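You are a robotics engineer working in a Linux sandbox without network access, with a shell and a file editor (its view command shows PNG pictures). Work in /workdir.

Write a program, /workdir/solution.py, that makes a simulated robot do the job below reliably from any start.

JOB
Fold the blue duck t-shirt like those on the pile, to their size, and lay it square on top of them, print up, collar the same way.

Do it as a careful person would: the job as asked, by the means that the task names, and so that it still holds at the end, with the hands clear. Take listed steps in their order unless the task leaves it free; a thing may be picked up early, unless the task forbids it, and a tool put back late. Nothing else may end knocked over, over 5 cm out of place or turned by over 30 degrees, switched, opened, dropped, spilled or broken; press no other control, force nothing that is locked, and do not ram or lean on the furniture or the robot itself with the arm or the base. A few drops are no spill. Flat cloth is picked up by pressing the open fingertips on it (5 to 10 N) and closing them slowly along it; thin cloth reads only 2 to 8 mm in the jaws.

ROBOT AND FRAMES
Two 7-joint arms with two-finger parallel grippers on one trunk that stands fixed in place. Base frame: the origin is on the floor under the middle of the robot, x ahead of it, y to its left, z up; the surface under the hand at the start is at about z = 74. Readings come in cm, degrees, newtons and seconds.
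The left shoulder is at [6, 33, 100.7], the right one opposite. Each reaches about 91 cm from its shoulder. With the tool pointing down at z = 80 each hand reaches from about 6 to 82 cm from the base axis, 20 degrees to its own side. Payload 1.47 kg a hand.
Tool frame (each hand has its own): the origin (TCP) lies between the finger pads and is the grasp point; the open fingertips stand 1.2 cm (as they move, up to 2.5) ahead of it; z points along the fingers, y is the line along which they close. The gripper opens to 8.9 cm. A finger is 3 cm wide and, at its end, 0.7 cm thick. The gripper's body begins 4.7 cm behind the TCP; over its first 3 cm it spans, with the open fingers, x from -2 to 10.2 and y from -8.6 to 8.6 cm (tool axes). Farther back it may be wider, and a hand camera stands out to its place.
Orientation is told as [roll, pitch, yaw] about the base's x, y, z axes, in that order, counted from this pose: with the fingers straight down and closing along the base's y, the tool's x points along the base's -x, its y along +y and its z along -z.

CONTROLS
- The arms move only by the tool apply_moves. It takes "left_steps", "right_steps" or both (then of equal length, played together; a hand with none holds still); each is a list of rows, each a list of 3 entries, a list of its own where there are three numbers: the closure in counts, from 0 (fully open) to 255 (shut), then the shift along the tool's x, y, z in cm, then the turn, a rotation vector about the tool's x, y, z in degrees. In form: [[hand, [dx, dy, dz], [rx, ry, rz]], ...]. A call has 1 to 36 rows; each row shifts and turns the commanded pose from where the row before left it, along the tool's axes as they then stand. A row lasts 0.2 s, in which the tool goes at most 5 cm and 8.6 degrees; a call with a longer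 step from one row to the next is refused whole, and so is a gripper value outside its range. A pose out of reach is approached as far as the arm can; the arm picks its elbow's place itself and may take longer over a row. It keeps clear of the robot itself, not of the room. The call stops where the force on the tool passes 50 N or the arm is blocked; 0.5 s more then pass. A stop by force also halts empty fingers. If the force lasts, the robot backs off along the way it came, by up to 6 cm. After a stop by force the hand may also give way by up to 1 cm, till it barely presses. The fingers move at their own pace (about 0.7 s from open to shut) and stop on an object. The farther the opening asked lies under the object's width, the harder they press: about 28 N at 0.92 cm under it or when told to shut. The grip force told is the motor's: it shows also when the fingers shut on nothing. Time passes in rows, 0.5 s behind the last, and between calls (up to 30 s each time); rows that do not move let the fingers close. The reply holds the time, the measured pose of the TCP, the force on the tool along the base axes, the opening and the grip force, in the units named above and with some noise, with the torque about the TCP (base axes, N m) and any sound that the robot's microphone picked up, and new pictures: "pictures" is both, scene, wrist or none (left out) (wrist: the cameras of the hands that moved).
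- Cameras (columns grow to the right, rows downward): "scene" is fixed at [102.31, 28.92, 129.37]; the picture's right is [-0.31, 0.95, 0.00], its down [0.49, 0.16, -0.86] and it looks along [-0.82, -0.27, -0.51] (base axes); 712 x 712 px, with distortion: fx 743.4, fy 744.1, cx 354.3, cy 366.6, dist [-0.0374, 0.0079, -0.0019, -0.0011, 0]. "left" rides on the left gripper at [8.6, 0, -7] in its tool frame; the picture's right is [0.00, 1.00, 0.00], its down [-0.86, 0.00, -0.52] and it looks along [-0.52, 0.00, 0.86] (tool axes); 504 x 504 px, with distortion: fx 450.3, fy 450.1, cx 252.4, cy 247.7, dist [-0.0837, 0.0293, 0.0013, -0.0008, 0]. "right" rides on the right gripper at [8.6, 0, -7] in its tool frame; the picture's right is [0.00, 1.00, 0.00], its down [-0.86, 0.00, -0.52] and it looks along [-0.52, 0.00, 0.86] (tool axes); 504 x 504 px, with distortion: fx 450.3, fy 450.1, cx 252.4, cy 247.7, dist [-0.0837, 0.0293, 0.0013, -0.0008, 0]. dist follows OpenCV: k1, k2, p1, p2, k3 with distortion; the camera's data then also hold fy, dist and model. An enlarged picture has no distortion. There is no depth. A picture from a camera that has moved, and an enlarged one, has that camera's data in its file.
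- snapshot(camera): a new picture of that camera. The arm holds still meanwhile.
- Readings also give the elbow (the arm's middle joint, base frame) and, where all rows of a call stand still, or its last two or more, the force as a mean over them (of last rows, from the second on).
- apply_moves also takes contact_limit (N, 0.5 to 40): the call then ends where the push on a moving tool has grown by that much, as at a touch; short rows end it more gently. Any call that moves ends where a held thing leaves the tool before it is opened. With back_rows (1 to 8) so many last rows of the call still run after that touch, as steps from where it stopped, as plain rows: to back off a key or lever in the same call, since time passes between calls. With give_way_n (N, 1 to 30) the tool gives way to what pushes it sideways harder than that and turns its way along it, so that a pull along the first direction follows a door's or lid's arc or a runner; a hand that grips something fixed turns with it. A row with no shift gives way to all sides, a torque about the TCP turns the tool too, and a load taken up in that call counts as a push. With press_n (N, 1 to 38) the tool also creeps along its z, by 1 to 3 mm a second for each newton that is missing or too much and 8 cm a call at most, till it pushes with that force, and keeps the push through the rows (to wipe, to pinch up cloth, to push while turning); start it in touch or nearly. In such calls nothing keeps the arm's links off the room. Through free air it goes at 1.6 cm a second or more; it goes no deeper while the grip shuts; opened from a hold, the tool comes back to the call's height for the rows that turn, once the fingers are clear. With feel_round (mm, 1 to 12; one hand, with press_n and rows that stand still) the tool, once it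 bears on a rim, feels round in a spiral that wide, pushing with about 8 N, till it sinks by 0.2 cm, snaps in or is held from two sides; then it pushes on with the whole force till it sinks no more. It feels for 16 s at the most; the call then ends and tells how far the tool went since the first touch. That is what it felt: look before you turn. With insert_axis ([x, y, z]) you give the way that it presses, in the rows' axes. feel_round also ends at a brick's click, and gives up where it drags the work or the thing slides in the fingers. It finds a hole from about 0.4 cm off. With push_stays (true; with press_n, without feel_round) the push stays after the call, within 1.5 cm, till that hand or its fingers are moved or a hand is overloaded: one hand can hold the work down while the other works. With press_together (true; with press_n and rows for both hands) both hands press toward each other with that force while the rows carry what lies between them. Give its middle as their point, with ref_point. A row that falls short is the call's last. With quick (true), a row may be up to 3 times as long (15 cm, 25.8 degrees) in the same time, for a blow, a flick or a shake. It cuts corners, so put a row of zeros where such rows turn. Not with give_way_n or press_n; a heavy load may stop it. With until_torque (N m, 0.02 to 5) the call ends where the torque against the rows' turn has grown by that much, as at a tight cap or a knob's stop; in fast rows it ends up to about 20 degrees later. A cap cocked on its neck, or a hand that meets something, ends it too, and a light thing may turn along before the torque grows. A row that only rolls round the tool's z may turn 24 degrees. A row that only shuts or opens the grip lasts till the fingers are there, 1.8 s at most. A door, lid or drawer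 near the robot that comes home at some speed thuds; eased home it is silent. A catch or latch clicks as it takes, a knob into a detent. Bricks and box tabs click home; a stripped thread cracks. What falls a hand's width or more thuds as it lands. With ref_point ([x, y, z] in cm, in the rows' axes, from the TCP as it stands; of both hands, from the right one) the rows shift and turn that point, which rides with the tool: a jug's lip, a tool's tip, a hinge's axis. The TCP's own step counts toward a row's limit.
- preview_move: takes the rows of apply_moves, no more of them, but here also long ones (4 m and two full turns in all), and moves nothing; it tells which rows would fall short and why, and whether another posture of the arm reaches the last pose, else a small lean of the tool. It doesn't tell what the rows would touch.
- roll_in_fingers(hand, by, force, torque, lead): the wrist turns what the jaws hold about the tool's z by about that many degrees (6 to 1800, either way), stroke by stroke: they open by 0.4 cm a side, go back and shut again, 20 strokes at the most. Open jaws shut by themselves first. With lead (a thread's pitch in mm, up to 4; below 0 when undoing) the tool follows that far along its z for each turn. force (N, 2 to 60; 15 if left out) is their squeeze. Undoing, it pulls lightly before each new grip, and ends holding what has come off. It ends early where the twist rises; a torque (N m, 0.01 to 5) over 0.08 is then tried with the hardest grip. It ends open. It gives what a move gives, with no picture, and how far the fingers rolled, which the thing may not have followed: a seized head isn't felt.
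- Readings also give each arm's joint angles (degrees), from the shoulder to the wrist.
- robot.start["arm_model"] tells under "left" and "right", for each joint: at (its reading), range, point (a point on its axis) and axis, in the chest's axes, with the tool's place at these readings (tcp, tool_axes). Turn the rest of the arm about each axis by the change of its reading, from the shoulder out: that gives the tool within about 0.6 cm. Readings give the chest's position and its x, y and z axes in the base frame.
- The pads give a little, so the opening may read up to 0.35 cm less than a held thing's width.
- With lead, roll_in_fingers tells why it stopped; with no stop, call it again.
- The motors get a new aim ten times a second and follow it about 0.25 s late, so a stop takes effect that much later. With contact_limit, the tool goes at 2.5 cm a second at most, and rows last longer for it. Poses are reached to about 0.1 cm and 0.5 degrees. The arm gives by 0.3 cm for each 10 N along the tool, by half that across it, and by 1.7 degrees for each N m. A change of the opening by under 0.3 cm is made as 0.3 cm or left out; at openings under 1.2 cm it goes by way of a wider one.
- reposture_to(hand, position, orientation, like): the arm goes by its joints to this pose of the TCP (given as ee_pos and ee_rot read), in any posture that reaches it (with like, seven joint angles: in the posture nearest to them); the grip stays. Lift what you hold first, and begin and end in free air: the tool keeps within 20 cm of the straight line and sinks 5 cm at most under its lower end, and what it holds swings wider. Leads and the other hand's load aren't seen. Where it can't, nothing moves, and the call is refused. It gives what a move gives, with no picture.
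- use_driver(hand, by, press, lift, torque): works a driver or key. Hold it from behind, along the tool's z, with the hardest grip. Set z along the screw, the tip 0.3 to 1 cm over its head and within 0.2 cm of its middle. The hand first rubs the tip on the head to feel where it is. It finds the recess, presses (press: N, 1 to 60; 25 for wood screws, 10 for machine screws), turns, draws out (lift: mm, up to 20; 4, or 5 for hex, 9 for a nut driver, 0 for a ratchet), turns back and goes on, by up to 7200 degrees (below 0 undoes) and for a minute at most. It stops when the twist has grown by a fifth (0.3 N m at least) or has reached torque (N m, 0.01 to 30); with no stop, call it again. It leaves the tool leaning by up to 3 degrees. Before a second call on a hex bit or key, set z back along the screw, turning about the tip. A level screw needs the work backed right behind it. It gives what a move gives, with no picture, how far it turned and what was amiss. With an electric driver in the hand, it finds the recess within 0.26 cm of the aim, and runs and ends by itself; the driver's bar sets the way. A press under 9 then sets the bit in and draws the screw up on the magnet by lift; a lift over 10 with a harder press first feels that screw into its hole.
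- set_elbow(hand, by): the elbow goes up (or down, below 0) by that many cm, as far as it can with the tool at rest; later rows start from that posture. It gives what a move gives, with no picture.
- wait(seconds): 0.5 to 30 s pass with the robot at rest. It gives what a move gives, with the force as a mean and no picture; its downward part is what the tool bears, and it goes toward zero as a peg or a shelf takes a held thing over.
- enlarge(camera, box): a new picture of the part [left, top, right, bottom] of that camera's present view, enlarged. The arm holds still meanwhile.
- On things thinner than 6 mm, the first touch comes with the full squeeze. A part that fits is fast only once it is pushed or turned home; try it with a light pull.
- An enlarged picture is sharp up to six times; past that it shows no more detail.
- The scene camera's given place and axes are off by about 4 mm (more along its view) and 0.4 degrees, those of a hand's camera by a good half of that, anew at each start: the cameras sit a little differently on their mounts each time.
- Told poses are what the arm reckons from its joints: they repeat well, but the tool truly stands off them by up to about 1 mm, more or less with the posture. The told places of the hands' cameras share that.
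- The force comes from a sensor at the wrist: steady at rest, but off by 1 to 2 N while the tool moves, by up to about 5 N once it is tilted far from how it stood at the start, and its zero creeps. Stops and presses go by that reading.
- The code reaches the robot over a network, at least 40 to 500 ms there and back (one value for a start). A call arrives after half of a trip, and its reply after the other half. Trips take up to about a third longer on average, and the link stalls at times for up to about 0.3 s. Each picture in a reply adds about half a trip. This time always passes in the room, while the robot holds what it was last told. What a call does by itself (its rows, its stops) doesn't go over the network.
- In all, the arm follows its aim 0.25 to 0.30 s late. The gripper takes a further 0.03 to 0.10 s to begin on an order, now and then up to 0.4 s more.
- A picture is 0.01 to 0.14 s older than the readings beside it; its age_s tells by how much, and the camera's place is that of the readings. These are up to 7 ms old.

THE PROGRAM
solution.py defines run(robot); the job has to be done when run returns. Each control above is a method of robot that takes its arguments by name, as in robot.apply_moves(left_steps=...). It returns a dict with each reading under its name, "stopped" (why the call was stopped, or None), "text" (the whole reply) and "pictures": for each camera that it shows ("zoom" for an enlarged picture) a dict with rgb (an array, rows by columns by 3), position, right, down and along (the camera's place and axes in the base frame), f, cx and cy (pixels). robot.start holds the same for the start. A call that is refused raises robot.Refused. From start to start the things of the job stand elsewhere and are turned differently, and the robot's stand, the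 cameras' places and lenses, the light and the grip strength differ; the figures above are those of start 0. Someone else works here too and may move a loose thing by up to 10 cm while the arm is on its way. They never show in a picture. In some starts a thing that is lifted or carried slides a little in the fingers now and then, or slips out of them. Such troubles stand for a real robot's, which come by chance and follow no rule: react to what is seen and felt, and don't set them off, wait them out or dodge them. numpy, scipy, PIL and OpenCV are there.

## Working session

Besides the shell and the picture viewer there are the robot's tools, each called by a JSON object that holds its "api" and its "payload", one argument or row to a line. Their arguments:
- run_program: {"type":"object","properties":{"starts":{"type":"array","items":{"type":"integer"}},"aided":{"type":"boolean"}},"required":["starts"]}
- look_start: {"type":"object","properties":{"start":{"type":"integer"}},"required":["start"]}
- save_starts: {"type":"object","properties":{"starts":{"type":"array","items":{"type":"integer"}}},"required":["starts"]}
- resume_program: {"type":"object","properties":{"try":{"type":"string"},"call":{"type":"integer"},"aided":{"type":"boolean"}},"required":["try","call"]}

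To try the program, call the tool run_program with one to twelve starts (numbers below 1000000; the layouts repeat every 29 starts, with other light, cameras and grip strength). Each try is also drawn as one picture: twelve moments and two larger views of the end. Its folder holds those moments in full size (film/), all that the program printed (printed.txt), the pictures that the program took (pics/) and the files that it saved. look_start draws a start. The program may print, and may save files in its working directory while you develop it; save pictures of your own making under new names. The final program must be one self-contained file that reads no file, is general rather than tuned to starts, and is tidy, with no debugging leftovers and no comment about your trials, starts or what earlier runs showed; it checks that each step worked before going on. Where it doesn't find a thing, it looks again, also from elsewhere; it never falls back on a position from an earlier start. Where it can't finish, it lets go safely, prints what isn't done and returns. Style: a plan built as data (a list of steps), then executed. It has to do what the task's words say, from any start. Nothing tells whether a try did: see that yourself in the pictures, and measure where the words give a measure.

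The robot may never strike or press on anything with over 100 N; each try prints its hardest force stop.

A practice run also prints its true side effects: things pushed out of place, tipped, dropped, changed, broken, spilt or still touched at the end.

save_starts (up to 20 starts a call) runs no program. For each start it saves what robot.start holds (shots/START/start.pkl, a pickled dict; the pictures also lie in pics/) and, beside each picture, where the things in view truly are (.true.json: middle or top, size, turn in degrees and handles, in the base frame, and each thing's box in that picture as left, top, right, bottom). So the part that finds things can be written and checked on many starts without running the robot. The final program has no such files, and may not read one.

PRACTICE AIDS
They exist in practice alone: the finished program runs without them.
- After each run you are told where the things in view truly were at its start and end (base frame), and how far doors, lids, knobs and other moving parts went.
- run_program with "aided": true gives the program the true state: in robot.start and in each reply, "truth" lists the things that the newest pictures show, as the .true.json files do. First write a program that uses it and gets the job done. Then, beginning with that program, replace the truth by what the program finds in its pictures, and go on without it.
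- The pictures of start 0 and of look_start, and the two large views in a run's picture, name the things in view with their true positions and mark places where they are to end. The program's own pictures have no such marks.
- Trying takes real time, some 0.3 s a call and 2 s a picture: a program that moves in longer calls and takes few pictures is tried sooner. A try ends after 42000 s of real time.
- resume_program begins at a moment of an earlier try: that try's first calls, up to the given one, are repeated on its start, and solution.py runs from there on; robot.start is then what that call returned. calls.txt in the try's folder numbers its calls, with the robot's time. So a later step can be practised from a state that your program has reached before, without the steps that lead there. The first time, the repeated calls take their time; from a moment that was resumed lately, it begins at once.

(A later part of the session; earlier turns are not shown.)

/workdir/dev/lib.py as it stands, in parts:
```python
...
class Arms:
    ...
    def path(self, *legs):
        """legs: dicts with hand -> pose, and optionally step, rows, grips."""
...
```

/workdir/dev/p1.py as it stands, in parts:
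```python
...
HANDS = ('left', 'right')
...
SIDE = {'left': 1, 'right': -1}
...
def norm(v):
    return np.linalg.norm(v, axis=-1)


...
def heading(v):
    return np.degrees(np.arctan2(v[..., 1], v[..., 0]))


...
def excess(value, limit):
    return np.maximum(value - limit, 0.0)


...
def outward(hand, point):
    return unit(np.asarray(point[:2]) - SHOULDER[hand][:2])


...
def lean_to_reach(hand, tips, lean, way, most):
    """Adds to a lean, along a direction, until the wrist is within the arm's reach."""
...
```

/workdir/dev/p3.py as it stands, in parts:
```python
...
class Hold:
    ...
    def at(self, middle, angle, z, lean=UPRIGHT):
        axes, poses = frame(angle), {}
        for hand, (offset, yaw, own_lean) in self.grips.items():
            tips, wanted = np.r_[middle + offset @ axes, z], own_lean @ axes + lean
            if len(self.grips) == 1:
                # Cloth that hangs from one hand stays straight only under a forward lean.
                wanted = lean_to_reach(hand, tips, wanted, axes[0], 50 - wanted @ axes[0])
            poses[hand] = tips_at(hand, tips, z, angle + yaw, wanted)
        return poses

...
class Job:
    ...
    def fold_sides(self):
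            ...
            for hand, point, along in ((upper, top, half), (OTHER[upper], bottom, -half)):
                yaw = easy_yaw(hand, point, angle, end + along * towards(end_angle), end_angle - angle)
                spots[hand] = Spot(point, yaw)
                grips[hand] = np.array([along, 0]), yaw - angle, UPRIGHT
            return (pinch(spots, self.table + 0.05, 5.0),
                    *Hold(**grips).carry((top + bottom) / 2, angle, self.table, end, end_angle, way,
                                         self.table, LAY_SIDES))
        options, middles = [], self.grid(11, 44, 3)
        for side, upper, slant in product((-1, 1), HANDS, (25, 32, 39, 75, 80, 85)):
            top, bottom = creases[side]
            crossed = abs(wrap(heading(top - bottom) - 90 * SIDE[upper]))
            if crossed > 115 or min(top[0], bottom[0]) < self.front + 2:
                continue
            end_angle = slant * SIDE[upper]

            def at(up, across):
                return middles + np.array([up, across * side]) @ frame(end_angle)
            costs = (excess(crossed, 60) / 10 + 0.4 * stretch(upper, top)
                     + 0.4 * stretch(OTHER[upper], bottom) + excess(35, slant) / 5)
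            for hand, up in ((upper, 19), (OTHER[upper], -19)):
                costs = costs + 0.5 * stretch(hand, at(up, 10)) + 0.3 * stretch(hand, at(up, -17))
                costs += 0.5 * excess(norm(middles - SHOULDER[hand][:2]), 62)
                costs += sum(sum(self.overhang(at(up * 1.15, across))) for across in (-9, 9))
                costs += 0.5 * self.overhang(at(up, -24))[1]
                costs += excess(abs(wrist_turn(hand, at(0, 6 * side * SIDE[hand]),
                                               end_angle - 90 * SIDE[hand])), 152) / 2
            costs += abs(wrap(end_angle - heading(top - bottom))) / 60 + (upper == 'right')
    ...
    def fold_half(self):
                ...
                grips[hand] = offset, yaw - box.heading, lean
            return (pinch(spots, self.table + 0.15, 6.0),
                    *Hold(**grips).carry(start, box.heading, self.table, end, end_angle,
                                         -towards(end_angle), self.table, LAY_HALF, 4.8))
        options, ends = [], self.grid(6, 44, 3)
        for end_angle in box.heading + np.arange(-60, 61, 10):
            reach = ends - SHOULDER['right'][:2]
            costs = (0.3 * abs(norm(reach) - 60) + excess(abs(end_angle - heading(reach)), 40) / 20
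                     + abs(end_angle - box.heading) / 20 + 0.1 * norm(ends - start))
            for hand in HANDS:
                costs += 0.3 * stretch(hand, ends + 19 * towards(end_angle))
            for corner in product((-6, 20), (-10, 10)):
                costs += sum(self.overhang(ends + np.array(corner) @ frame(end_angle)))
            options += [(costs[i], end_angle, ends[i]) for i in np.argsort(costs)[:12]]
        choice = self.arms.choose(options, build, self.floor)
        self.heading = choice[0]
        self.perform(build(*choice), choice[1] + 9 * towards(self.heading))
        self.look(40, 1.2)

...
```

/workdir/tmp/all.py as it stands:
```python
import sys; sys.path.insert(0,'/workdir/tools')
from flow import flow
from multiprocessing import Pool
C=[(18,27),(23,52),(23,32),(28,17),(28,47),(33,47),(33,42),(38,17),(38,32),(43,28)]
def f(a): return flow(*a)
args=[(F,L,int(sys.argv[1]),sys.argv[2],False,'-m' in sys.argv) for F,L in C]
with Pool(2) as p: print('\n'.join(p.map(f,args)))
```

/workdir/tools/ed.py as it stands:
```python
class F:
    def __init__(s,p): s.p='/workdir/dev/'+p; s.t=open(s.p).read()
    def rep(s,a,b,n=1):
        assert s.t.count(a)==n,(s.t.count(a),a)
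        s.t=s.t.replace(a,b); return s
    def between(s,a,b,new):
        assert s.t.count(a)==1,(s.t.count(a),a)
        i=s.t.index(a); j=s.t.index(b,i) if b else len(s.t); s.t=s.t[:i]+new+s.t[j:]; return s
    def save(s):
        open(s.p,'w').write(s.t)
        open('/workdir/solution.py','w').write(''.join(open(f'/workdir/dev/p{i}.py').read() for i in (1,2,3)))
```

```bash
cd /workdir; python3 - <<'E'
import sys; sys.path.insert(0,'/workdir/tools')
from ed import F
f=F('p3.py')
f.rep("for side, upper, slant in product((-1, 1), HANDS, (25, 32, 39, 75, 80, 85)):\n            top, bottom = creases[side]\n",
"""for side, end_angle in product((-1, 1), (-39, -32, -25, 25, 32, 39, 75, 80, 85)):
            top, bottom = creases[side]
            upper = 'left' if end_angle > 0 else 'right'
""")
f.rep("""            end_angle = slant * SIDE[upper]

""","\n").rep("excess(35, slant) / 5)","excess(35, abs(end_angle)) / 5)")
f.rep("""                     + abs(end_angle - box.heading) / 20 + 0.1 * norm(ends - start))
""","""                     + abs(end_angle - box.heading) / 20 + 0.1 * norm(ends - start)
                     + excess(heading(reach) - end_angle, 35) / 4)
""")
f.rep("wanted = lean_to_reach(hand, tips, wanted, axes[0], 50 - wanted @ axes[0])","""most = 70 * (axes[0] @ outward(hand, tips)) - wanted @ axes[0]
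                wanted = lean_to_reach(hand, tips, wanted, axes[0], max(most, 0))""")
f.save()
E
python3 tmp/all.py 1 up | uniq; python3 tmp/all.py 3 down -m | uniq | grep -v "choose fold_h"
```

```text
== F=18 L=27 v1 up mirror=False steps=8 done=True sim=223 cpu=3
     shake the shirt: WARN fast joint 47 row 3
  choose spread 576 120 cost 4.8 strain 0.0 {} 1 -3.1 [58.0, 0.5] (0, 0)
  choose fold_sides 144 120 cost 6.4 strain 0.0 {} -1 left 85 [59.0, 0.5]
  choose fold_half 156 120 cost 3.1 strain 2.6 {14: 2.6} 85.0 [57.0, -2.5]
     fold it in half: WARN arms close 3.2 row 4 wrist/fore
     fold it in half: WARN arms close 3.9 row 12 wrist/fore
  choose stack 14 0 cost 0.0 strain 0.0 {} -270 0
== F=23 L=52 v1 up mirror=False steps=8 done=True sim=221 cpu=3
  choose spread 576 120 cost 8.3 strain 0.0 {} 1 -48.1 [67.0, 9.5] (0, 1)
  choose fold_sides 216 120 cost 5.8 strain 0.0 {} -1 left 39 [46.0, 13.5]
  choose fold_half 156 120 cost 5.6 strain 3.4 {3: 2.8, 4: 0.6} 9.0 [50.0, 7.5]
  choose stack 14 0 cost 0.0 strain 0.6 {10: 0.6} -270 0
== F=23 L=32 v1 up mirror=False steps=8 done=True sim=222 cpu=3
     shake the shirt: WARN fast joint 46 row 3
  choose spread 576 120 cost 6.4 strain 0.0 {} 1 -33.1 [63.0, -6.5] (0, 1)
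  choose fold_sides 216 120 cost 7.3 strain 0.0 {} 1 left 32 [49.0, 11.5]
  choose fold_half 156 120 cost 5.2 strain 2.1 {3: 1.3, 4: 0.9} 12.0 [50.0, 5.5]
  choose stack 14 0 cost 0.0 strain 0.0 {} -270 0
== F=28 L=17 v1 up mirror=False steps=8 done=True sim=222 cpu=3
  choose spread 576 120 cost 7.9 strain 0.0 {} 1 -3.1 [68.0, -1.5] (0, 0)
  choose fold_sides 144 120 cost 7.1 strain 0.8 {11: 0.6} 1 left 85 [57.0, -7.5]
  choose fold_half 156 120 cost 3.5 strain 1.4 {14: 1.4} 85.0 [52.0, -7.5]
     fold it in half: WARN arms close 4.0 row 4 wrist/fore
  choose stack 14 0 cost 0.0 strain 0.0 {} -270 0
== F=28 L=47 v1 up mirror=False steps=8 done=True sim=221 cpu=3
  choose spread 576 120 cost 9.7 strain 0.0 {} 1 -63.1 [68.0, 4.5] (0, 1)
  choose fold_sides 216 120 cost 12.4 strain 0.0 {} -1 right -25 [54.0, 2.5]
  choose fold_half 156 120 cost 6.1 strain 1.1 {3: 0.5, 4: 0.4} 5.0 [52.0, 5.5]
  choose stack 14 0 cost 0.0 strain 0.0 {} -270 0
== F=33 L=47 v1 up mirror=False steps=8 done=True sim=221 cpu=4
  choose spread 576 240 cost 14.9 strain 0.0 {} 1 -63.1 [73.0, 4.5] (0, 1)
  choose fold_sides 216 120 cost 14.4 strain 0.0 {} -1 right -32 [56.0, 2.5]
  choose fold_half 156 120 cost 6.5 strain 0.8 {4: 0.7} 8.0 [51.0, 5.5]
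  choose stack 14 0 cost 0.0 strain 0.0 {} -270 0
== F=33 L=42 v1 up mirror=False steps=8 done=True sim=221 cpu=3
  choose spread 576 120 cost 13.4 strain 0.0 {} 1 11.9 [65.0, 15.5] (0, 0)
  choose fold_sides 144 120 cost 1.9 strain 1.3 {4: 0.7, 10: 0.6} 1 left 85 [56.0, 3.5]
  choose fold_half 156 120 cost 3.4 strain 1.1 {14: 1.1} 85.0 [54.0, -2.5]
  choose stack 14 0 cost 0.0 strain 0.0 {} -270 0
== F=38 L=17 v1 up mirror=False steps=8 done=True sim=224 cpu=3
  choose spread 576 120 cost 11.9 strain 0.0 {} 1 11.9 [70.0, 2.5] (0, 0)
  choose fold_sides 144 120 cost 3.8 strain 1.6 {10: 1.0, 11: 0.4} 1 left 85 [55.0, -7.5]
  choose fold_half 156 120 cost 3.0 strain 1.6 {14: 1.6} 85.0 [53.0, -7.5]
  choose stack 14 0 cost 0.0 strain 2.9 {10: 0.3, 12: 2.6} -270 0
== F=38 L=32 v1 up mirror=False steps=8 done=True sim=223 cpu=3
  choose spread 576 120 cost 12.7 strain 0.7 {11: 0.7} 1 11.9 [70.0, 9.5] (0, 0)
  choose fold_sides 144 120 cost 1.3 strain 2.2 {4: 0.7, 10: 1.5} 1 left 85 [55.0, 2.5]
  choose fold_half 156 120 cost 3.4 strain 0.0 {} 85.0 [50.0, -0.5]
  choose stack 14 0 cost 0.0 strain 0.1 {} -270 0
== F=43 L=28 v1 up mirror=False steps=8 done=True sim=224 cpu=3
  choose spread 576 120 cost 15.0 strain 0.7 {11: 0.7} 1 11.9 [75.0, 5.5] (0, 0)
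  choose fold_sides 144 120 cost 2.6 strain 1.6 {4: 0.6, 10: 0.9} 1 left 85 [57.0, 1.5]
  choose fold_half 156 120 cost 3.1 strain 1.5 {14: 1.5} 85.0 [55.0, -1.5]
  choose stack 14 0 cost 0.0 strain 0.0 {} -270 0
== F=18 L=27 v3 down mirror=True steps=9 done=True sim=246 cpu=4
     shake the shirt: WARN fast joint 47 row 3
  choose spread 576 120 cost 5.7 strain 0.0 {} 1 63.1 [62.0, -3.5] (1, 0)
  choose spread 576 120 cost 6.1 strain 1.5 {1: 1.5} 1 -73.4 [38.0, 12.5] (1, 0)
  choose fold_sides 144 120 cost 1.8 strain 0.0 {} -1 left 85 [59.0, 0.5]
     fold it in half: WARN arms close 3.2 row 4 wrist/fore
     fold it in half: WARN arms close 3.9 row 12 wrist/fore
  choose stack 14 0 cost 0.0 strain 0.0 {} -270 0
== F=23 L=52 v3 down mirror=True steps=9 done=True sim=245 cpu=4
  choose spread 576 120 cost 4.8 strain 0.0 {} 1 3.1 [63.0, 5.5] (0, 0)
  choose spread 576 120 cost 6.4 strain 0.0 {} 1 1.6 [47.0, 25.5] (0, 0)
  choose fold_sides 144 120 cost 6.2 strain 1.9 {4: 1.1, 10: 0.7} 1 left 85 [52.0, 10.5]
     fold the sides : WARN fast joint 33 row 23
  choose stack 14 0 cost 1.0 strain 0.3 {10: 0.3} -270 6
== F=23 L=32 v3 down mirror=True steps=9 done=True sim=245 cpu=3
     shake the shirt: WARN fast joint 46 row 3
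  choose spread 576 120 cost 6.4 strain 0.0 {} 1 63.1 [63.0, -6.5] (1, 0)
  choose spread 576 120 cost 5.0 strain 1.7 {3: 1.7} 1 46.6 [39.0, -14.5] (0, 0)
  choose fold_sides 72 0 cost 5.3 strain 0.0 {} 1 right -32 [49.0, -9.5]
  choose stack 14 0 cost 6.0 strain 4.2 {10: 0.7, 11: 2.0, 12: 1.5} -90 30
== F=28 L=17 v3 down mirror=True steps=9 done=True sim=246 cpu=4
  choose spread 576 120 cost 9.7 strain 0.0 {} 1 63.1 [68.0, -5.5] (1, 0)
  choose spread 576 120 cost 7.4 strain 1.7 {1: 0.5, 14: 1.2} 1 -73.4 [40.0, 6.5] (0, 0)
  choose fold_sides 144 120 cost 4.4 strain 0.0 {} -1 left 80 [54.0, -7.5]
  choose stack 14 0 cost 0.0 strain 0.2 {} -270 0
== F=28 L=47 v3 down mirror=True steps=12 done=False sim=192 cpu=24
  choose spread 576 120 cost 6.9 strain 0.0 {} 1 3.1 [68.0, 4.5] (0, 0)
  choose spread 576 480 cost 6.8 strain 983.7 {0: 909.2, 1: 7.0, 2: 11.7, 3: 7.9, 5: 45.6, 14: 2.4} 1 -13.4 [48.0, 28.5] (1, 0)
  SETBACK the arms cannot reach that
  choose spread 576 480 cost 6.8 strain 983.7 {0: 909.2, 1: 7.0, 2: 11.7, 3: 7.9, 5: 45.6, 14: 2.4} 1 -13.4 [48.0, 28.5] (1, 0)
  SETBACK the arms cannot reach that
  choose spread 576 480 cost 6.8 strain 983.7 {0: 909.2, 1: 7.0, 2: 11.7, 3: 7.9, 5: 45.6, 14: 2.4} 1 -13.4 [48.0, 28.5] (1, 0)
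  SETBACK the arms cannot reach that
  choose spread 576 480 cost 6.8 strain 983.7 {0: 909.2, 1: 7.0, 2: 11.7, 3: 7.9, 5: 45.6, 14: 2.4} 1 -13.4 [48.0, 28.5] (1, 0)
  SETBACK the arms cannot reach that
  choose spread 576 480 cost 6.8 strain 983.7 {0: 909.2, 1: 7.0, 2: 11.7, 3: 7.9, 5: 45.6, 14: 2.4} 1 -13.4 [48.0, 28.5] (1, 0)
  SETBACK the arms cannot reach that
  choose spread 576 480 cost 6.8 strain 983.7 {0: 909.2, 1: 7.0, 2: 11.7, 3: 7.9, 5: 45.6, 14: 2.4} 1 -13.4 [48.0, 28.5] (1, 0)
  SETBACK the arms cannot reach that
  choose spread 576 480 cost 6.8 strain 983.7 {0: 909.2, 1: 7.0, 2: 11.7, 3: 7.9, 5: 45.6, 14: 2.4} 1 -13.4 [48.0, 28.5] (1, 0)
  SETBACK the arms cannot reach that
  choose spread 576 480 cost 6.8 strain 983.7 {0: 909.2, 1: 7.0, 2: 11.7, 3: 7.9, 5: 45.6, 14: 2.4} 1 -13.4 [48.0, 28.5] (1, 0)
  SETBACK the arms cannot reach that
== F=33 L=47 v3 down mirror=True steps=12 done=False sim=192 cpu=23
  choose spread 576 120 cost 9.5 strain 0.0 {} 1 -11.9 [65.0, -3.5] (0, 0)
  choose spread 576 480 cost 6.3 strain 379.5 {0: 325.4, 1: 5.2, 2: 10.5, 3: 6.7, 5: 31.6} 1 16.6 [45.0, 20.5] (0, 0)
  SETBACK the arms cannot reach that
  choose spread 576 480 cost 6.3 strain 379.5 {0: 325.4, 1: 5.2, 2: 10.5, 3: 6.7, 5: 31.6} 1 16.6 [45.0, 20.5] (0, 0)
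  SETBACK the arms cannot reach that
  choose spread 576 480 cost 6.3 strain 379.5 {0: 325.4, 1: 5.2, 2: 10.5, 3: 6.7, 5: 31.6} 1 16.6 [45.0, 20.5] (0, 0)
  SETBACK the arms cannot reach that
  choose spread 576 480 cost 6.3 strain 379.5 {0: 325.4, 1: 5.2, 2: 10.5, 3: 6.7, 5: 31.6} 1 16.6 [45.0, 20.5] (0, 0)
  SETBACK the arms cannot reach that
  choose spread 576 480 cost 6.3 strain 379.5 {0: 325.4, 1: 5.2, 2: 10.5, 3: 6.7, 5: 31.6} 1 16.6 [45.0, 20.5] (0, 0)
  SETBACK the arms cannot reach that
  choose spread 576 480 cost 6.3 strain 379.5 {0: 325.4, 1: 5.2, 2: 10.5, 3: 6.7, 5: 31.6} 1 16.6 [45.0, 20.5] (0, 0)
  SETBACK the arms cannot reach that
  choose spread 576 480 cost 6.3 strain 379.5 {0: 325.4, 1: 5.2, 2: 10.5, 3: 6.7, 5: 31.6} 1 16.6 [45.0, 20.5] (0, 0)
  SETBACK the arms cannot reach that
  choose spread 576 480 cost 6.3 strain 379.5 {0: 325.4, 1: 5.2, 2: 10.5, 3: 6.7, 5: 31.6} 1 16.6 [45.0, 20.5] (0, 0)
  SETBACK the arms cannot reach that
== F=33 L=42 v3 down mirror=True steps=12 done=False sim=192 cpu=24
  choose spread 576 120 cost 9.8 strain 0.0 {} 1 -11.9 [65.0, -4.5] (0, 0)
  choose spread 576 480 cost 5.9 strain 124.7 {0: 124.4, 3: 0.3} 1 16.6 [45.0, 15.5] (0, 0)
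  SETBACK the arms cannot reach that
  choose spread 576 480 cost 5.9 strain 124.7 {0: 124.4, 3: 0.3} 1 16.6 [45.0, 15.5] (0, 0)
  SETBACK the arms cannot reach that
  choose spread 576 480 cost 5.9 strain 124.7 {0: 124.4, 3: 0.3} 1 16.6 [45.0, 15.5] (0, 0)
  SETBACK the arms cannot reach that
  choose spread 576 480 cost 5.9 strain 124.7 {0: 124.4, 3: 0.3} 1 16.6 [45.0, 15.5] (0, 0)
  SETBACK the arms cannot reach that
  choose spread 576 480 cost 5.9 strain 124.7 {0: 124.4, 3: 0.3} 1 16.6 [45.0, 15.5] (0, 0)
  SETBACK the arms cannot reach that
  choose spread 576 480 cost 5.9 strain 124.7 {0: 124.4, 3: 0.3} 1 16.6 [45.0, 15.5] (0, 0)
  SETBACK the arms cannot reach that
  choose spread 576 480 cost 5.9 strain 124.7 {0: 124.4, 3: 0.3} 1 16.6 [45.0, 15.5] (0, 0)
  SETBACK the arms cannot reach that
  choose spread 576 480 cost 5.9 strain 124.7 {0: 124.4, 3: 0.3} 1 16.6 [45.0, 15.5] (0, 0)
  SETBACK the arms cannot reach that
== F=38 L=17 v3 down mirror=True steps=12 done=False sim=192 cpu=24
  choose spread 576 120 cost 12.1 strain 3.4 {14: 3.4} 1 108.1 [70.0, 6.5] (0, 0)
     lay it flat, pr: WARN arms close 2.6 row 12 camera/camera
     lay it flat, pr: WARN arms close 2.7 row 0 camera/camera
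     lay it flat, pr: WARN arms close 3.5 row 7 camera/camera
  choose spread 576 480 cost 7.2 strain 536.7 {7: 460.4, 8: 5.3, 9: 10.5, 10: 6.6, 12: 34.3, 14: 19.5} 1 -13.4 [50.0, -25.5] (0, 0)
  SETBACK the arms cannot reach that
  choose spread 576 480 cost 7.2 strain 536.7 {7: 460.4, 8: 5.3, 9: 10.5, 10: 6.6, 12: 34.3, 14: 19.5} 1 -13.4 [50.0, -25.5] (0, 0)
  SETBACK the arms cannot reach that
  choose spread 576 480 cost 7.2 strain 536.7 {7: 460.4, 8: 5.3, 9: 10.5, 10: 6.6, 12: 34.3, 14: 19.5} 1 -13.4 [50.0, -25.5] (0, 0)
  SETBACK the arms cannot reach that
  choose spread 576 480 cost 7.2 strain 536.7 {7: 460.4, 8: 5.3, 9: 10.5, 10: 6.6, 12: 34.3, 14: 19.5} 1 -13.4 [50.0, -25.5] (0, 0)
  SETBACK the arms cannot reach that
  choose spread 576 480 cost 7.2 strain 536.7 {7: 460.4, 8: 5.3, 9: 10.5, 10: 6.6, 12: 34.3, 14: 19.5} 1 -13.4 [50.0, -25.5] (0, 0)
  SETBACK the arms cannot reach that
  choose spread 576 480 cost 7.2 strain 536.7 {7: 460.4, 8: 5.3, 9: 10.5, 10: 6.6, 12: 34.3, 14: 19.5} 1 -13.4 [50.0, -25.5] (0, 0)
  SETBACK the arms cannot reach that
  choose spread 576 480 cost 7.2 strain 536.7 {7: 460.4, 8: 5.3, 9: 10.5, 10: 6.6, 12: 34.3, 14: 19.5} 1 -13.4 [50.0, -25.5] (0, 0)
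  SETBACK the arms cannot reach that
  choose spread 576 480 cost 7.2 strain 536.7 {7: 460.4, 8: 5.3, 9: 10.5, 10: 6.6, 12: 34.3, 14: 19.5} 1 -13.4 [50.0, -25.5] (0, 0)
  SETBACK the arms cannot reach that
== F=38 L=32 v3 down mirror=True steps=12 done=False sim=192 cpu=24
  choose spread 576 120 cost 13.9 strain 0.8 {4: 0.8} 1 -11.9 [70.0, -14.5] (0, 0)
  choose spread 576 480 cost 6.7 strain 335.7 {0: 330.2, 2: 2.5, 3: 1.3, 14: 1.5} 1 106.6 [50.0, -18.5] (0, 0)
  SETBACK the arms cannot reach that
  choose spread 576 480 cost 6.7 strain 335.7 {0: 330.2, 2: 2.5, 3: 1.3, 14: 1.5} 1 106.6 [50.0, -18.5] (0, 0)
  SETBACK the arms cannot reach that
  choose spread 576 480 cost 6.7 strain 335.7 {0: 330.2, 2: 2.5, 3: 1.3, 14: 1.5} 1 106.6 [50.0, -18.5] (0, 0)
  SETBACK the arms cannot reach that
  choose spread 576 480 cost 6.7 strain 335.7 {0: 330.2, 2: 2.5, 3: 1.3, 14: 1.5} 1 106.6 [50.0, -18.5] (0, 0)
  SETBACK the arms cannot reach that
  choose spread 576 480 cost 6.7 strain 335.7 {0: 330.2, 2: 2.5, 3: 1.3, 14: 1.5} 1 106.6 [50.0, -18.5] (0, 0)
  SETBACK the arms cannot reach that
  choose spread 576 480 cost 6.7 strain 335.7 {0: 330.2, 2: 2.5, 3: 1.3, 14: 1.5} 1 106.6 [50.0, -18.5] (0, 0)
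  SETBACK the arms cannot reach that
  choose spread 576 480 cost 6.7 strain 335.7 {0: 330.2, 2: 2.5, 3: 1.3, 14: 1.5} 1 106.6 [50.0, -18.5] (0, 0)
  SETBACK the arms cannot reach that
  choose spread 576 480 cost 6.7 strain 335.7 {0: 330.2, 2: 2.5, 3: 1.3, 14: 1.5} 1 106.6 [50.0, -18.5] (0, 0)
  SETBACK the arms cannot reach that
== F=43 L=28 v3 down mirror=True steps=12 done=False sim=192 cpu=23
  choose spread 576 120 cost 15.0 strain 3.4 {11: 0.7, 14: 2.6} 1 108.1 [75.0, 5.5] (0, 0)
     lay it flat, pr: WARN arms close 3.4 row 12 camera/camera
     lay it flat, pr: WARN arms close 3.4 row 0 camera/camera
     lay it flat, pr: WARN arms close 3.7 row 7 camera/camera
  choose spread 576 480 cost 10.0 strain 1413.0 {3: 0.6, 7: 1296.3, 8: 7.0, 9: 11.7, 10: 7.9, 12: 62.0, 14: 27.6} 1 -103.4 [51.0, 17.5] (0, 0)
  SETBACK the arms cannot reach that
  choose spread 576 480 cost 10.0 strain 1413.0 {3: 0.6, 7: 1296.3, 8: 7.0, 9: 11.7, 10: 7.9, 12: 62.0, 14: 27.6} 1 -103.4 [51.0, 17.5] (0, 0)
  SETBACK the arms cannot reach that
  choose spread 576 480 cost 10.0 strain 1413.0 {3: 0.6, 7: 1296.3, 8: 7.0, 9: 11.7, 10: 7.9, 12: 62.0, 14: 27.6} 1 -103.4 [51.0, 17.5] (0, 0)
  SETBACK the arms cannot reach that
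  choose spread 576 480 cost 10.0 strain 1413.0 {3: 0.6, 7: 1296.3, 8: 7.0, 9: 11.7, 10: 7.9, 12: 62.0, 14: 27.6} 1 -103.4 [51.0, 17.5] (0, 0)
  SETBACK the arms cannot reach that
  choose spread 576 480 cost 10.0 strain 1413.0 {3: 0.6, 7: 1296.3, 8: 7.0, 9: 11.7, 10: 7.9, 12: 62.0, 14: 27.6} 1 -103.4 [51.0, 17.5] (0, 0)
  SETBACK the arms cannot reach that
  choose spread 576 480 cost 10.0 strain 1413.0 {3: 0.6, 7: 1296.3, 8: 7.0, 9: 11.7, 10: 7.9, 12: 62.0, 14: 27.6} 1 -103.4 [51.0, 17.5] (0, 0)
  SETBACK the arms cannot reach that
  choose spread 576 480 cost 10.0 strain 1413.0 {3: 0.6, 7: 1296.3, 8: 7.0, 9: 11.7, 10: 7.9, 12: 62.0, 14: 27.6} 1 -103.4 [51.0, 17.5] (0, 0)
  SETBACK the arms cannot reach that
  choose spread 576 480 cost 10.0 strain 1413.0 {3: 0.6, 7: 1296.3, 8: 7.0, 9: 11.7, 10: 7.9, 12: 62.0, 14: 27.6} 1 -103.4 [51.0, 17.5] (0, 0)
  SETBACK the arms cannot reach thatlay it flat, print up: the arms cannot reach that
lay it flat, print up: the arms cannot reach that
```

```bash
cd /workdir; ls; ls dev tools tmp runs 2>/dev/null | head -150; wc -l solution.py dev/p*.py
```

```text
dev
pics
runs
shots
solution.py
start0
tmp
tools
dev:
e2.py
e3.py
e4.py
e5.py
e6.py
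e7.py
e8.py
k1.py
lib.py
p1.py
p2.py
p3.py

runs:
002_start1
004_start0
005_start1
005_start12
005_start16
005_start2
005_start20
005_start27
005_start3
005_start4
005_start5
005_start6
005_start7
005_start9
006_start0
007_start0
007_start1
007_start12
007_start16
007_start20
007_start24
007_start27
007_start3
007_start4
007_start5
007_start7
007_start9
008_start1
009_start1
010_start0
010_start1
010_start20
010_start3
010_start5
010_start7
011_start0
012_start3
013_start1
014_start1
015_start1
016_start1

tmp:
a.png
all.py
b.png
cloths.pkl
d4.py
d5.py
d6.py
d7.py
d8.py
dbg.py
fit.py
k2.py
kin.pkl
log.txt
m1.py
o1.py
per.py
s1.png
s2.png
t1.py
t2.py
t3.py
zoom.pkl

tools:
base.py
dry.py
ed.py
flow.py
kin.py
mock.py
sheet.py
vis.py
  1267 solution.py
   380 dev/p1.py
   244 dev/p2.py
   643 dev/p3.py
  2534 total
```

```bash
cd /workdir; cat dev/p1.py
```

```text
"""Fold the blue duck t-shirt and lay it square on the pile.

The tray is slid aside to make room. The shirt is passed from corner to corner until its neck
shows, laid flat by the shoulders, folded at the sides and in half, and carried to the pile.
Then the tray goes back. Lengths are in cm, angles in degrees, places in the base frame.
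"""
import re
from collections import namedtuple
from itertools import product

import cv2
import numpy as np
from scipy import ndimage
from scipy.spatial.transform import Rotation
import sys, time  # dev
T0 = time.time()  # dev
def log(*a):  # dev
    with open('log.txt', 'a') as f: print(*[np.round(x, 1).tolist() if isinstance(x, (np.ndarray, float)) else x for x in a], file=f)  # dev

HANDS = ('left', 'right')
OTHER = {'left': 'right', 'right': 'left'}
SIDE = {'left': 1, 'right': -1}
SHOULDER = {'left': np.array([6.0, 33.0, 100.7]), 'right': np.array([6.0, -33.0, 100.7])}
DOWN = np.diag([-1.0, 1.0, -1.0])   # the tool's axes with the fingers straight down
OPEN = 8.9                          # widest opening
TIP = 2.45                          # from the TCP to the shut fingertips
UPRIGHT = np.zeros(2)
PPC = 8                             # pixels per cm in views from above

TRAY_SIZE = np.array([25.0, 32.0])
TRAY_HEIGHT = 6.5
BODY_WIDTH, BODY_LENGTH, NECK_WIDTH = 31.5, 42.5, 10.5
TOLERANCE = 2.5


class Setback(Exception):
    """A step did not have the result that it should have."""


# ---------------------------------------------------------------- plane geometry

def norm(v):
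    return np.linalg.norm(v, axis=-1)


def unit(v):
    return np.asarray(v, float) / max(norm(v), 1e-9)


def heading(v):
    return np.degrees(np.arctan2(v[..., 1], v[..., 0]))


def towards(angle):
    return np.stack([np.cos(np.radians(angle)), np.sin(np.radians(angle))], -1)


def frame(angle):
    """Rows: the direction of that heading and the one to its left."""
    return towards(np.array([angle, angle + 90.0]))


def wrap(angle, period=360.0):
    return (angle + period / 2) % period - period / 2


def excess(value, limit):
    return np.maximum(value - limit, 0.0)


# ---------------------------------------------------------------- tool poses
# A pose is [x, y, z, yaw, lean x, lean y]. The fingers close across the yaw's heading; the lean
# points the way the fingertips do, and its length is their angle from straight down.

def axes_of(pose):
    pose = np.asarray(pose, float)
    zero = np.zeros(pose.shape[:-1])
    lean = Rotation.from_rotvec(np.stack([pose[..., 5], -pose[..., 4], zero], -1), degrees=True)
    yaw = Rotation.from_rotvec(np.stack([zero, zero, pose[..., 3]], -1), degrees=True)
    return (lean * yaw).as_matrix() @ DOWN


def fingers(lean):
    """Direction of the fingers at a lean."""
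    lean = np.radians(lean)
    angle = norm(lean)[..., None]
    return np.concatenate([lean * np.sinc(angle / np.pi), -np.cos(angle)], -1)


def outward(hand, point):
    return unit(np.asarray(point[:2]) - SHOULDER[hand][:2])


def radius(hand, point):
    return norm(np.asarray(point[:2]) - SHOULDER[hand][:2])


def easy_yaws(hand, point, yaw):
    """The two equivalent yaws that lie within the wrist's range, the more central one first."""
    middle = heading(outward(hand, point)) + 180 * SIDE[hand]
    turn = wrap(yaw - middle, 180)
    return middle + turn, middle + turn - np.copysign(180, turn)


def lean_to_reach(hand, tips, lean, way, most):
    """Adds to a lean, along a direction, until the wrist is within the arm's reach."""
    leans = lean + np.arange(0, most + 1, 2.0)[:, None] * way
    along = fingers(leans)
    wrist = tips - (24.7 + TIP) * along - SHOULDER[hand]
    ahead = (wrist * along).sum(1)
    span = np.hypot(ahead, norm(wrist - along * ahead[:, None]) - 7.6)
    return leans[np.argmin(excess(span, 61.5))]


def tips_at(hand, point, z, yaw=None, lean=UPRIGHT):
    """Pose with the shut fingertips at a place, leaning outward as far as the reach asks."""
    tips = np.array([point[0], point[1], z])
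    if yaw is None:
        yaw = heading(outward(hand, tips)) + 180 * SIDE[hand]
    lean = lean_to_reach(hand, tips, lean, outward(hand, tips), 80)
    return np.concatenate([tips - TIP * fingers(lean), [yaw], lean])


def view_pose(hand, point, z, target):
    """Pose with the TCP as near a place as it gets, and the hand's camera looking at a target."""
    out, farthest = outward(hand, point), 14 + np.sqrt(61 ** 2 - (z - 83.4) ** 2)
    point = SHOULDER[hand][:2] + out * np.clip(radius(hand, point), 38, farthest)
    pose = np.r_[point, z, heading(out) + 180 * SIDE[hand], out * 31]
    for _ in range(6):
        axes = axes_of(pose)
        miss = unit(target - pose[:3] - axes @ [8.6, 0, -7]) - axes @ [-0.52, 0, 0.86]
        pose[4:] += np.degrees(miss[:2])
    return pose


def touching(point, z, yaw, lean, opening):
    """Pose with the fingertips about a point and their lowest corner at a height."""
    pose = np.r_[point, 0.0, yaw, lean]
    axes = axes_of(pose)
    length = np.sqrt(5.5 ** 2 - (opening / 2 - 0.92) ** 2) - 3.0
    pose[:2] -= axes[:2, 2] * length
    pose[2] = z + np.abs(axes[2]) @ [1.1, opening / 2 + 0.7, length]
    return pose


def hover(hand, pose, z):
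    """A pose in free air over another one, drawn back toward the hand's own side."""
    back = outward(hand, pose) * np.clip(radius(hand, pose) - 45, 0, 12)
    return tips_at(hand, pose[:2] - back + [0, 5 * SIDE[hand]], z, pose[3])


def elbow_up(hand, pose):
    """Joint angles near which the arm stands upright in the plane through a pose."""
    bearing = heading(outward(hand, pose))
    return np.array([-SIDE[hand] * bearing, 0, 0, 110, 0, 55, SIDE[hand] * (pose[3] - bearing) - 180])


def shifted(poses, across=UPRIGHT, up=0.0):
    return {hand: pose + np.r_[across, up, 0, 0, 0] for hand, pose in poses.items()}


# ---------------------------------------------------------------- the arms

# A straight move of the named hands: opening in cm (None keeps it), longest row, fewest rows.
Leg = namedtuple('Leg', 'poses opening step rows', defaults=(None, 4.8, 1))


class Chain:
    """Kinematics of one arm, for many postures at once."""

    def __init__(self, model, chest):
        self.zero, self.limits = np.radians(model['at']), np.radians(model['range'])
        self.points = np.array(model['point']) + chest
        self.axes = np.array(model['axis']) / norm(model['axis'])[:, None]
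        self.tcp = np.array(model['tcp']) + chest
        self.tool = Rotation.from_matrix(np.transpose(model['tool_axes'])).as_matrix()

    def forward(self, joints):
        turn, shift = np.tile(np.eye(3), (len(joints), 1, 1)), np.zeros((len(joints), 3))
        points, axes = [], []
        for point, axis, angle in zip(self.points, self.axes, (joints - self.zero).T):
            points.append(turn @ point + shift)
            axes.append(turn @ axis)
            turn = turn @ Rotation.from_rotvec(angle[:, None] * axis).as_matrix()
            shift = points[-1] - turn @ point
        return turn @ self.tcp + shift, turn @ self.tool, np.stack(points, 1), np.stack(axes, 1)

    def follow(self, joints, poses):
        """Least joint motion toward the poses; gives the joints, the miss and balls on the arm."""
        goal = axes_of(poses)
        for last in (False, False, True):
            tcp, tool, points, axes = self.forward(joints)
            twist = Rotation.from_matrix(goal @ tool.transpose(0, 2, 1)).as_rotvec()
            miss = np.concatenate([(poses[:, :3] - tcp) / 100, twist], 1)
            if last:
                return joints, norm(miss) * 100, self.balls(tcp, tool, points, axes)
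            rates = np.concatenate([np.cross(axes, tcp[:, None] - points) / 100, axes], 2)
            square = rates.transpose(0, 2, 1) @ rates + 1e-4 * np.eye(6)
            change = (rates @ np.linalg.solve(square, miss[..., None]))[..., 0]
            joints = np.clip(joints + np.clip(change, -0.5, 0.5), *self.limits.T)

    @staticmethod
    def balls(tcp, tool, points, axes):
        def on_tool(*offset):
            return tcp + tool @ np.array(offset)
        wrist = points[:, 4]
        way = np.sign(((wrist - points[:, 3]) * axes[:, 4]).sum(1))[:, None]
        crook = wrist - 22 * way * axes[:, 4]
        links = [(points[:, 0], points[:, 2], 5.5, 4), (points[:, 3], crook, 5.5, 2),
                 (crook, wrist, 4.8, 4), (on_tool(0, 0, -24.7), on_tool(0, 0, -9), 4.6, 4),
                 (on_tool(0, -4, -6), on_tool(0, 4, -6), 2.4, 2),
                 (on_tool(8.6, 0, -8), on_tool(5, 0, -10), 2.6, 2)]
        balls = [(a + (b - a) * t, size) for a, b, size, n in links for t in np.linspace(0, 1, n)]
        return np.stack([middle for middle, _ in balls], 1), np.array([size for _, size in balls])


class Arms:
    """Moves both hands along legs, and tells beforehand how well a way suits the arms."""

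    def __init__(self, robot):
        self.robot, self.reply = robot, robot.start
        chest = np.array(robot.start['chest position'])
        self.chains = {hand: Chain(robot.start['arm_model'][hand], chest) for hand in HANDS}
        self.aim = {hand: self.measured(hand) for hand in HANDS}
        self.opening = dict.fromkeys(HANDS, OPEN)

    def measured(self, hand, near_yaw=None):
        place = np.array(self.reply[hand + '_ee_pos'])
        turn = Rotation.from_euler('xyz', self.reply[hand + '_ee_rot'], degrees=True)
        along = turn.apply([0, 0, -1])
        lean = unit(along[:2]) * np.degrees(np.arccos(np.clip(-along[2], -1, 1)))
        level = Rotation.from_rotvec([-lean[1], lean[0], 0], degrees=True) * turn
        if near_yaw is None:
            last_joint = self.reply[hand + '_joint angles'][6]
            near_yaw = heading(outward(hand, place)) + SIDE[hand] * (last_joint + 175)
        return np.r_[place, near_yaw + wrap(heading(level.apply([1, 0, 0])) - near_yaw), lean]

    def track(self, legs):
        """Cuts legs into rows, each row given as a leg of its own."""
        at, rows = dict(self.aim), []
        for leg in legs:
            turn = 7.5 if leg.step <= 5 else 18.0
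            moves = {hand: pose - at[hand] for hand, pose in leg.poses.items()}
            need = [max(norm(d[:3]) / leg.step, norm(d[3:]) / turn) for d in moves.values()]
            count = int(np.ceil(max(leg.rows, *need) - 1e-6))
            rows += [Leg({hand: at[hand] + d * (i + 1) / count for hand, d in moves.items()},
                         leg.opening, leg.step) for i in range(count)]
            at.update(leg.poses)
        return rows

    def go(self, legs, **options):
        """Plays the legs. Where a row falls short, the rest goes on from where the hands are."""
        rows, shortfalls = self.track(legs), 0
        while rows:
            part, rows = rows[:36], rows[36:]
            steps = {hand: [] for hand in HANDS if any(hand in row.poses for row in part)}
            openings = []
            for row in part:
                if row.opening is not None:
                    self.opening.update(dict.fromkeys(row.poses, row.opening))
                openings.append(dict(self.opening))
                for hand in steps:
                    a, b = self.aim[hand], row.poses.get(hand, self.aim[hand])
                    back = axes_of(a).T
                    turn = Rotation.from_matrix(back @ axes_of(b)).as_rotvec(degrees=True)
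                    steps[hand].append([int(round(255 * (1 - self.opening[hand] / OPEN))),
                                        (back @ (b[:3] - a[:3])).tolist(), turn.tolist()])
                    self.aim[hand] = b
            quick = {'quick': True} if any(row.step > 5 for row in part) else {}
            self.reply = self.robot.apply_moves(
                **{hand + '_steps': steps[hand] for hand in steps}, **quick, **options)
            self.say()  # dev
            short = re.search(r'out of reach.*?row (\d+)', self.reply['text'])
            if short or self.reply['stopped']:
                done = min(int(short.group(1)), len(part)) if short else 0
                for hand in steps:
                    near = part[done - 1].poses.get(hand, self.aim[hand])[3] if short else None
                    self.aim[hand] = self.measured(hand, near)
                if self.reply['stopped']:
                    if 'contact_limit' in options:
                        return
                    raise Setback('a move was stopped: %s' % self.reply['stopped'])
                shortfalls += 1
                self.opening = openings[done - 1]
                if shortfalls > 4:
                    raise Setback('a move was out of reach')
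                rows = self.track(part[done:] + rows)

    def say(self, tag=''):  # dev
        r = self.reply  # dev
        f = lambda v: '[' + ' '.join(f'{x:.1f}' for x in v) + ']'  # dev
        log(f"  {tag} t={r['time']} real={time.time() - T0:.0f}", r['stopped'] or '', *[f"{h[0].upper()} {f(r[h + '_ee_pos'])} Fz{r[h + '_wrist_force'][2]:.0f} o={r[h + '_opening']} j{np.round(r[h + '_joint angles']).astype(int)}" for h in HANDS])  # dev
        for l in r['text'].split('\n'):  # dev
            if not l.startswith(('time', 'left_', 'right_', 'chest', 'left joints', 'right joints')): log('    ', l[:220])  # dev

    def settle(self, poses):
        """Brings the hands to poses in free air with the elbows up, whichever can go first."""
        waiting, refusals = list(poses), 0
        while waiting and refusals < 2:
            hand = waiting.pop(0)
            turn = Rotation.from_matrix(axes_of(poses[hand]) @ DOWN).as_euler('xyz', degrees=True)
            try:
                self.reply = self.robot.reposture_to(
                    hand=hand, position=poses[hand][:3].tolist(), orientation=turn.tolist(),
                    like=elbow_up(hand, poses[hand]).tolist())
                self.aim[hand] = self.measured(hand)
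                self.say('settle')  # dev
            except self.robot.Refused:
                log('refused', hand, poses[hand], sys.exc_info()[1])  # dev
                refusals += 1
                waiting.append(hand)
        if waiting:
            self.go([Leg({hand: poses[hand] for hand in waiting})])

    def holding(self):
        return [hand for hand in HANDS
                if self.opening[hand] == 0 and self.reply[hand + '_opening'] > 0.12]

    def check_hold(self, hands):
        if set(hands) - set(self.holding()):
            raise Setback('the fingers hold nothing')

    def picture(self, camera):
        return self.robot.snapshot(camera=camera)['pictures'][camera]

    def strain(self, ways, floor):
        """How near each way takes the arms to their limits; its first leg is where they settle."""
        joints, at, worst = {}, {}, 0.0
        for hand, chain in self.chains.items():
            at[hand] = np.array([way[0].poses.get(hand, self.aim[hand]) for way in ways])
            joints[hand] = np.radians([elbow_up(hand, pose) for pose in at[hand]])
            for _ in range(3):
                joints[hand] = chain.follow(joints[hand], at[hand])[0]
        for legs in zip(*ways):
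            moves = {hand: np.array([leg.poses.get(hand, a) for leg, a in zip(legs, at[hand])])
                     - at[hand] for hand in HANDS}
            parts = int(1 + max(max(norm(d[:, :3]).max() / 5, norm(d[:, 3:]).max() / 12)
                                for d in moves.values()))
            for _ in range(parts):
                faults, balls = [], {}
                for hand, chain in self.chains.items():
                    at[hand] = at[hand] + moves[hand] / parts
                    before = joints[hand]
                    joints[hand], miss, balls[hand] = chain.follow(before, at[hand])
                    middles, sizes = balls[hand]
                    room = np.minimum(joints[hand] - chain.limits[:, 0],
                                      chain.limits[:, 1] - joints[hand]).min(1)
                    post = middles[:, 9:] - SHOULDER[hand]
                    post[..., 2] = excess(post[..., 2], 0)
                    faults += [6 * excess(miss, 0.8), excess(14, np.degrees(room)) / 2,
                               excess(32, np.degrees(joints[hand][:, 3])) / 3,
                               excess(np.degrees(abs(joints[hand] - before)).max(1), 18) / 5,
                               excess(5, np.degrees(joints[hand][:, 5])) / 10,
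                               3 * excess(floor(middles) + 1 + sizes, middles[..., 2]).max(1),
                               2 * excess(10, (norm(post) - sizes[9:]).min(1))]
                (a, a_size), (b, b_size) = balls.values()
                gap = (norm(a[:, :, None] - b[:, None]) - a_size[:, None] - b_size).min((1, 2))
                worst = np.maximum(worst, faults + [excess(6, gap) + 4 * excess(2.5, gap)])
        self.worst = worst  # dev
        return worst.sum(0)

    def choose(self, options, build, floor):
        """Rehearses the cheapest options (cost, arguments of build...) and gives the best one."""
        options = sorted(options, key=lambda option: option[0])
        best_cost, best = np.inf, None
        for first in range(0, min(len(options), 720), 120):
            batch = options[first:first + 120]
            if batch[0][0] > best_cost - 3:
                break
            ways = [sum(build(*option[1:]), []) for option in batch]
            costs = self.strain(ways, floor) + [option[0] for option in batch]
            if costs.min() < best_cost:
                best_cost, best = costs.min(), batch[costs.argmin()]
                why = {int(k): round(float(v), 1) for k, v in enumerate(self.worst[:, costs.argmin()]) if v > 0.3}  # dev
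        if best: log('choose', build.__qualname__.split('.')[1], len(options), first, 'cost', float(best[0]), 'strain', float(best_cost - best[0]), why, *best[1:])  # dev
        if best is None or best_cost - best[0] > 30:
            raise Setback('the arms cannot reach that')
        return best[1:]
```

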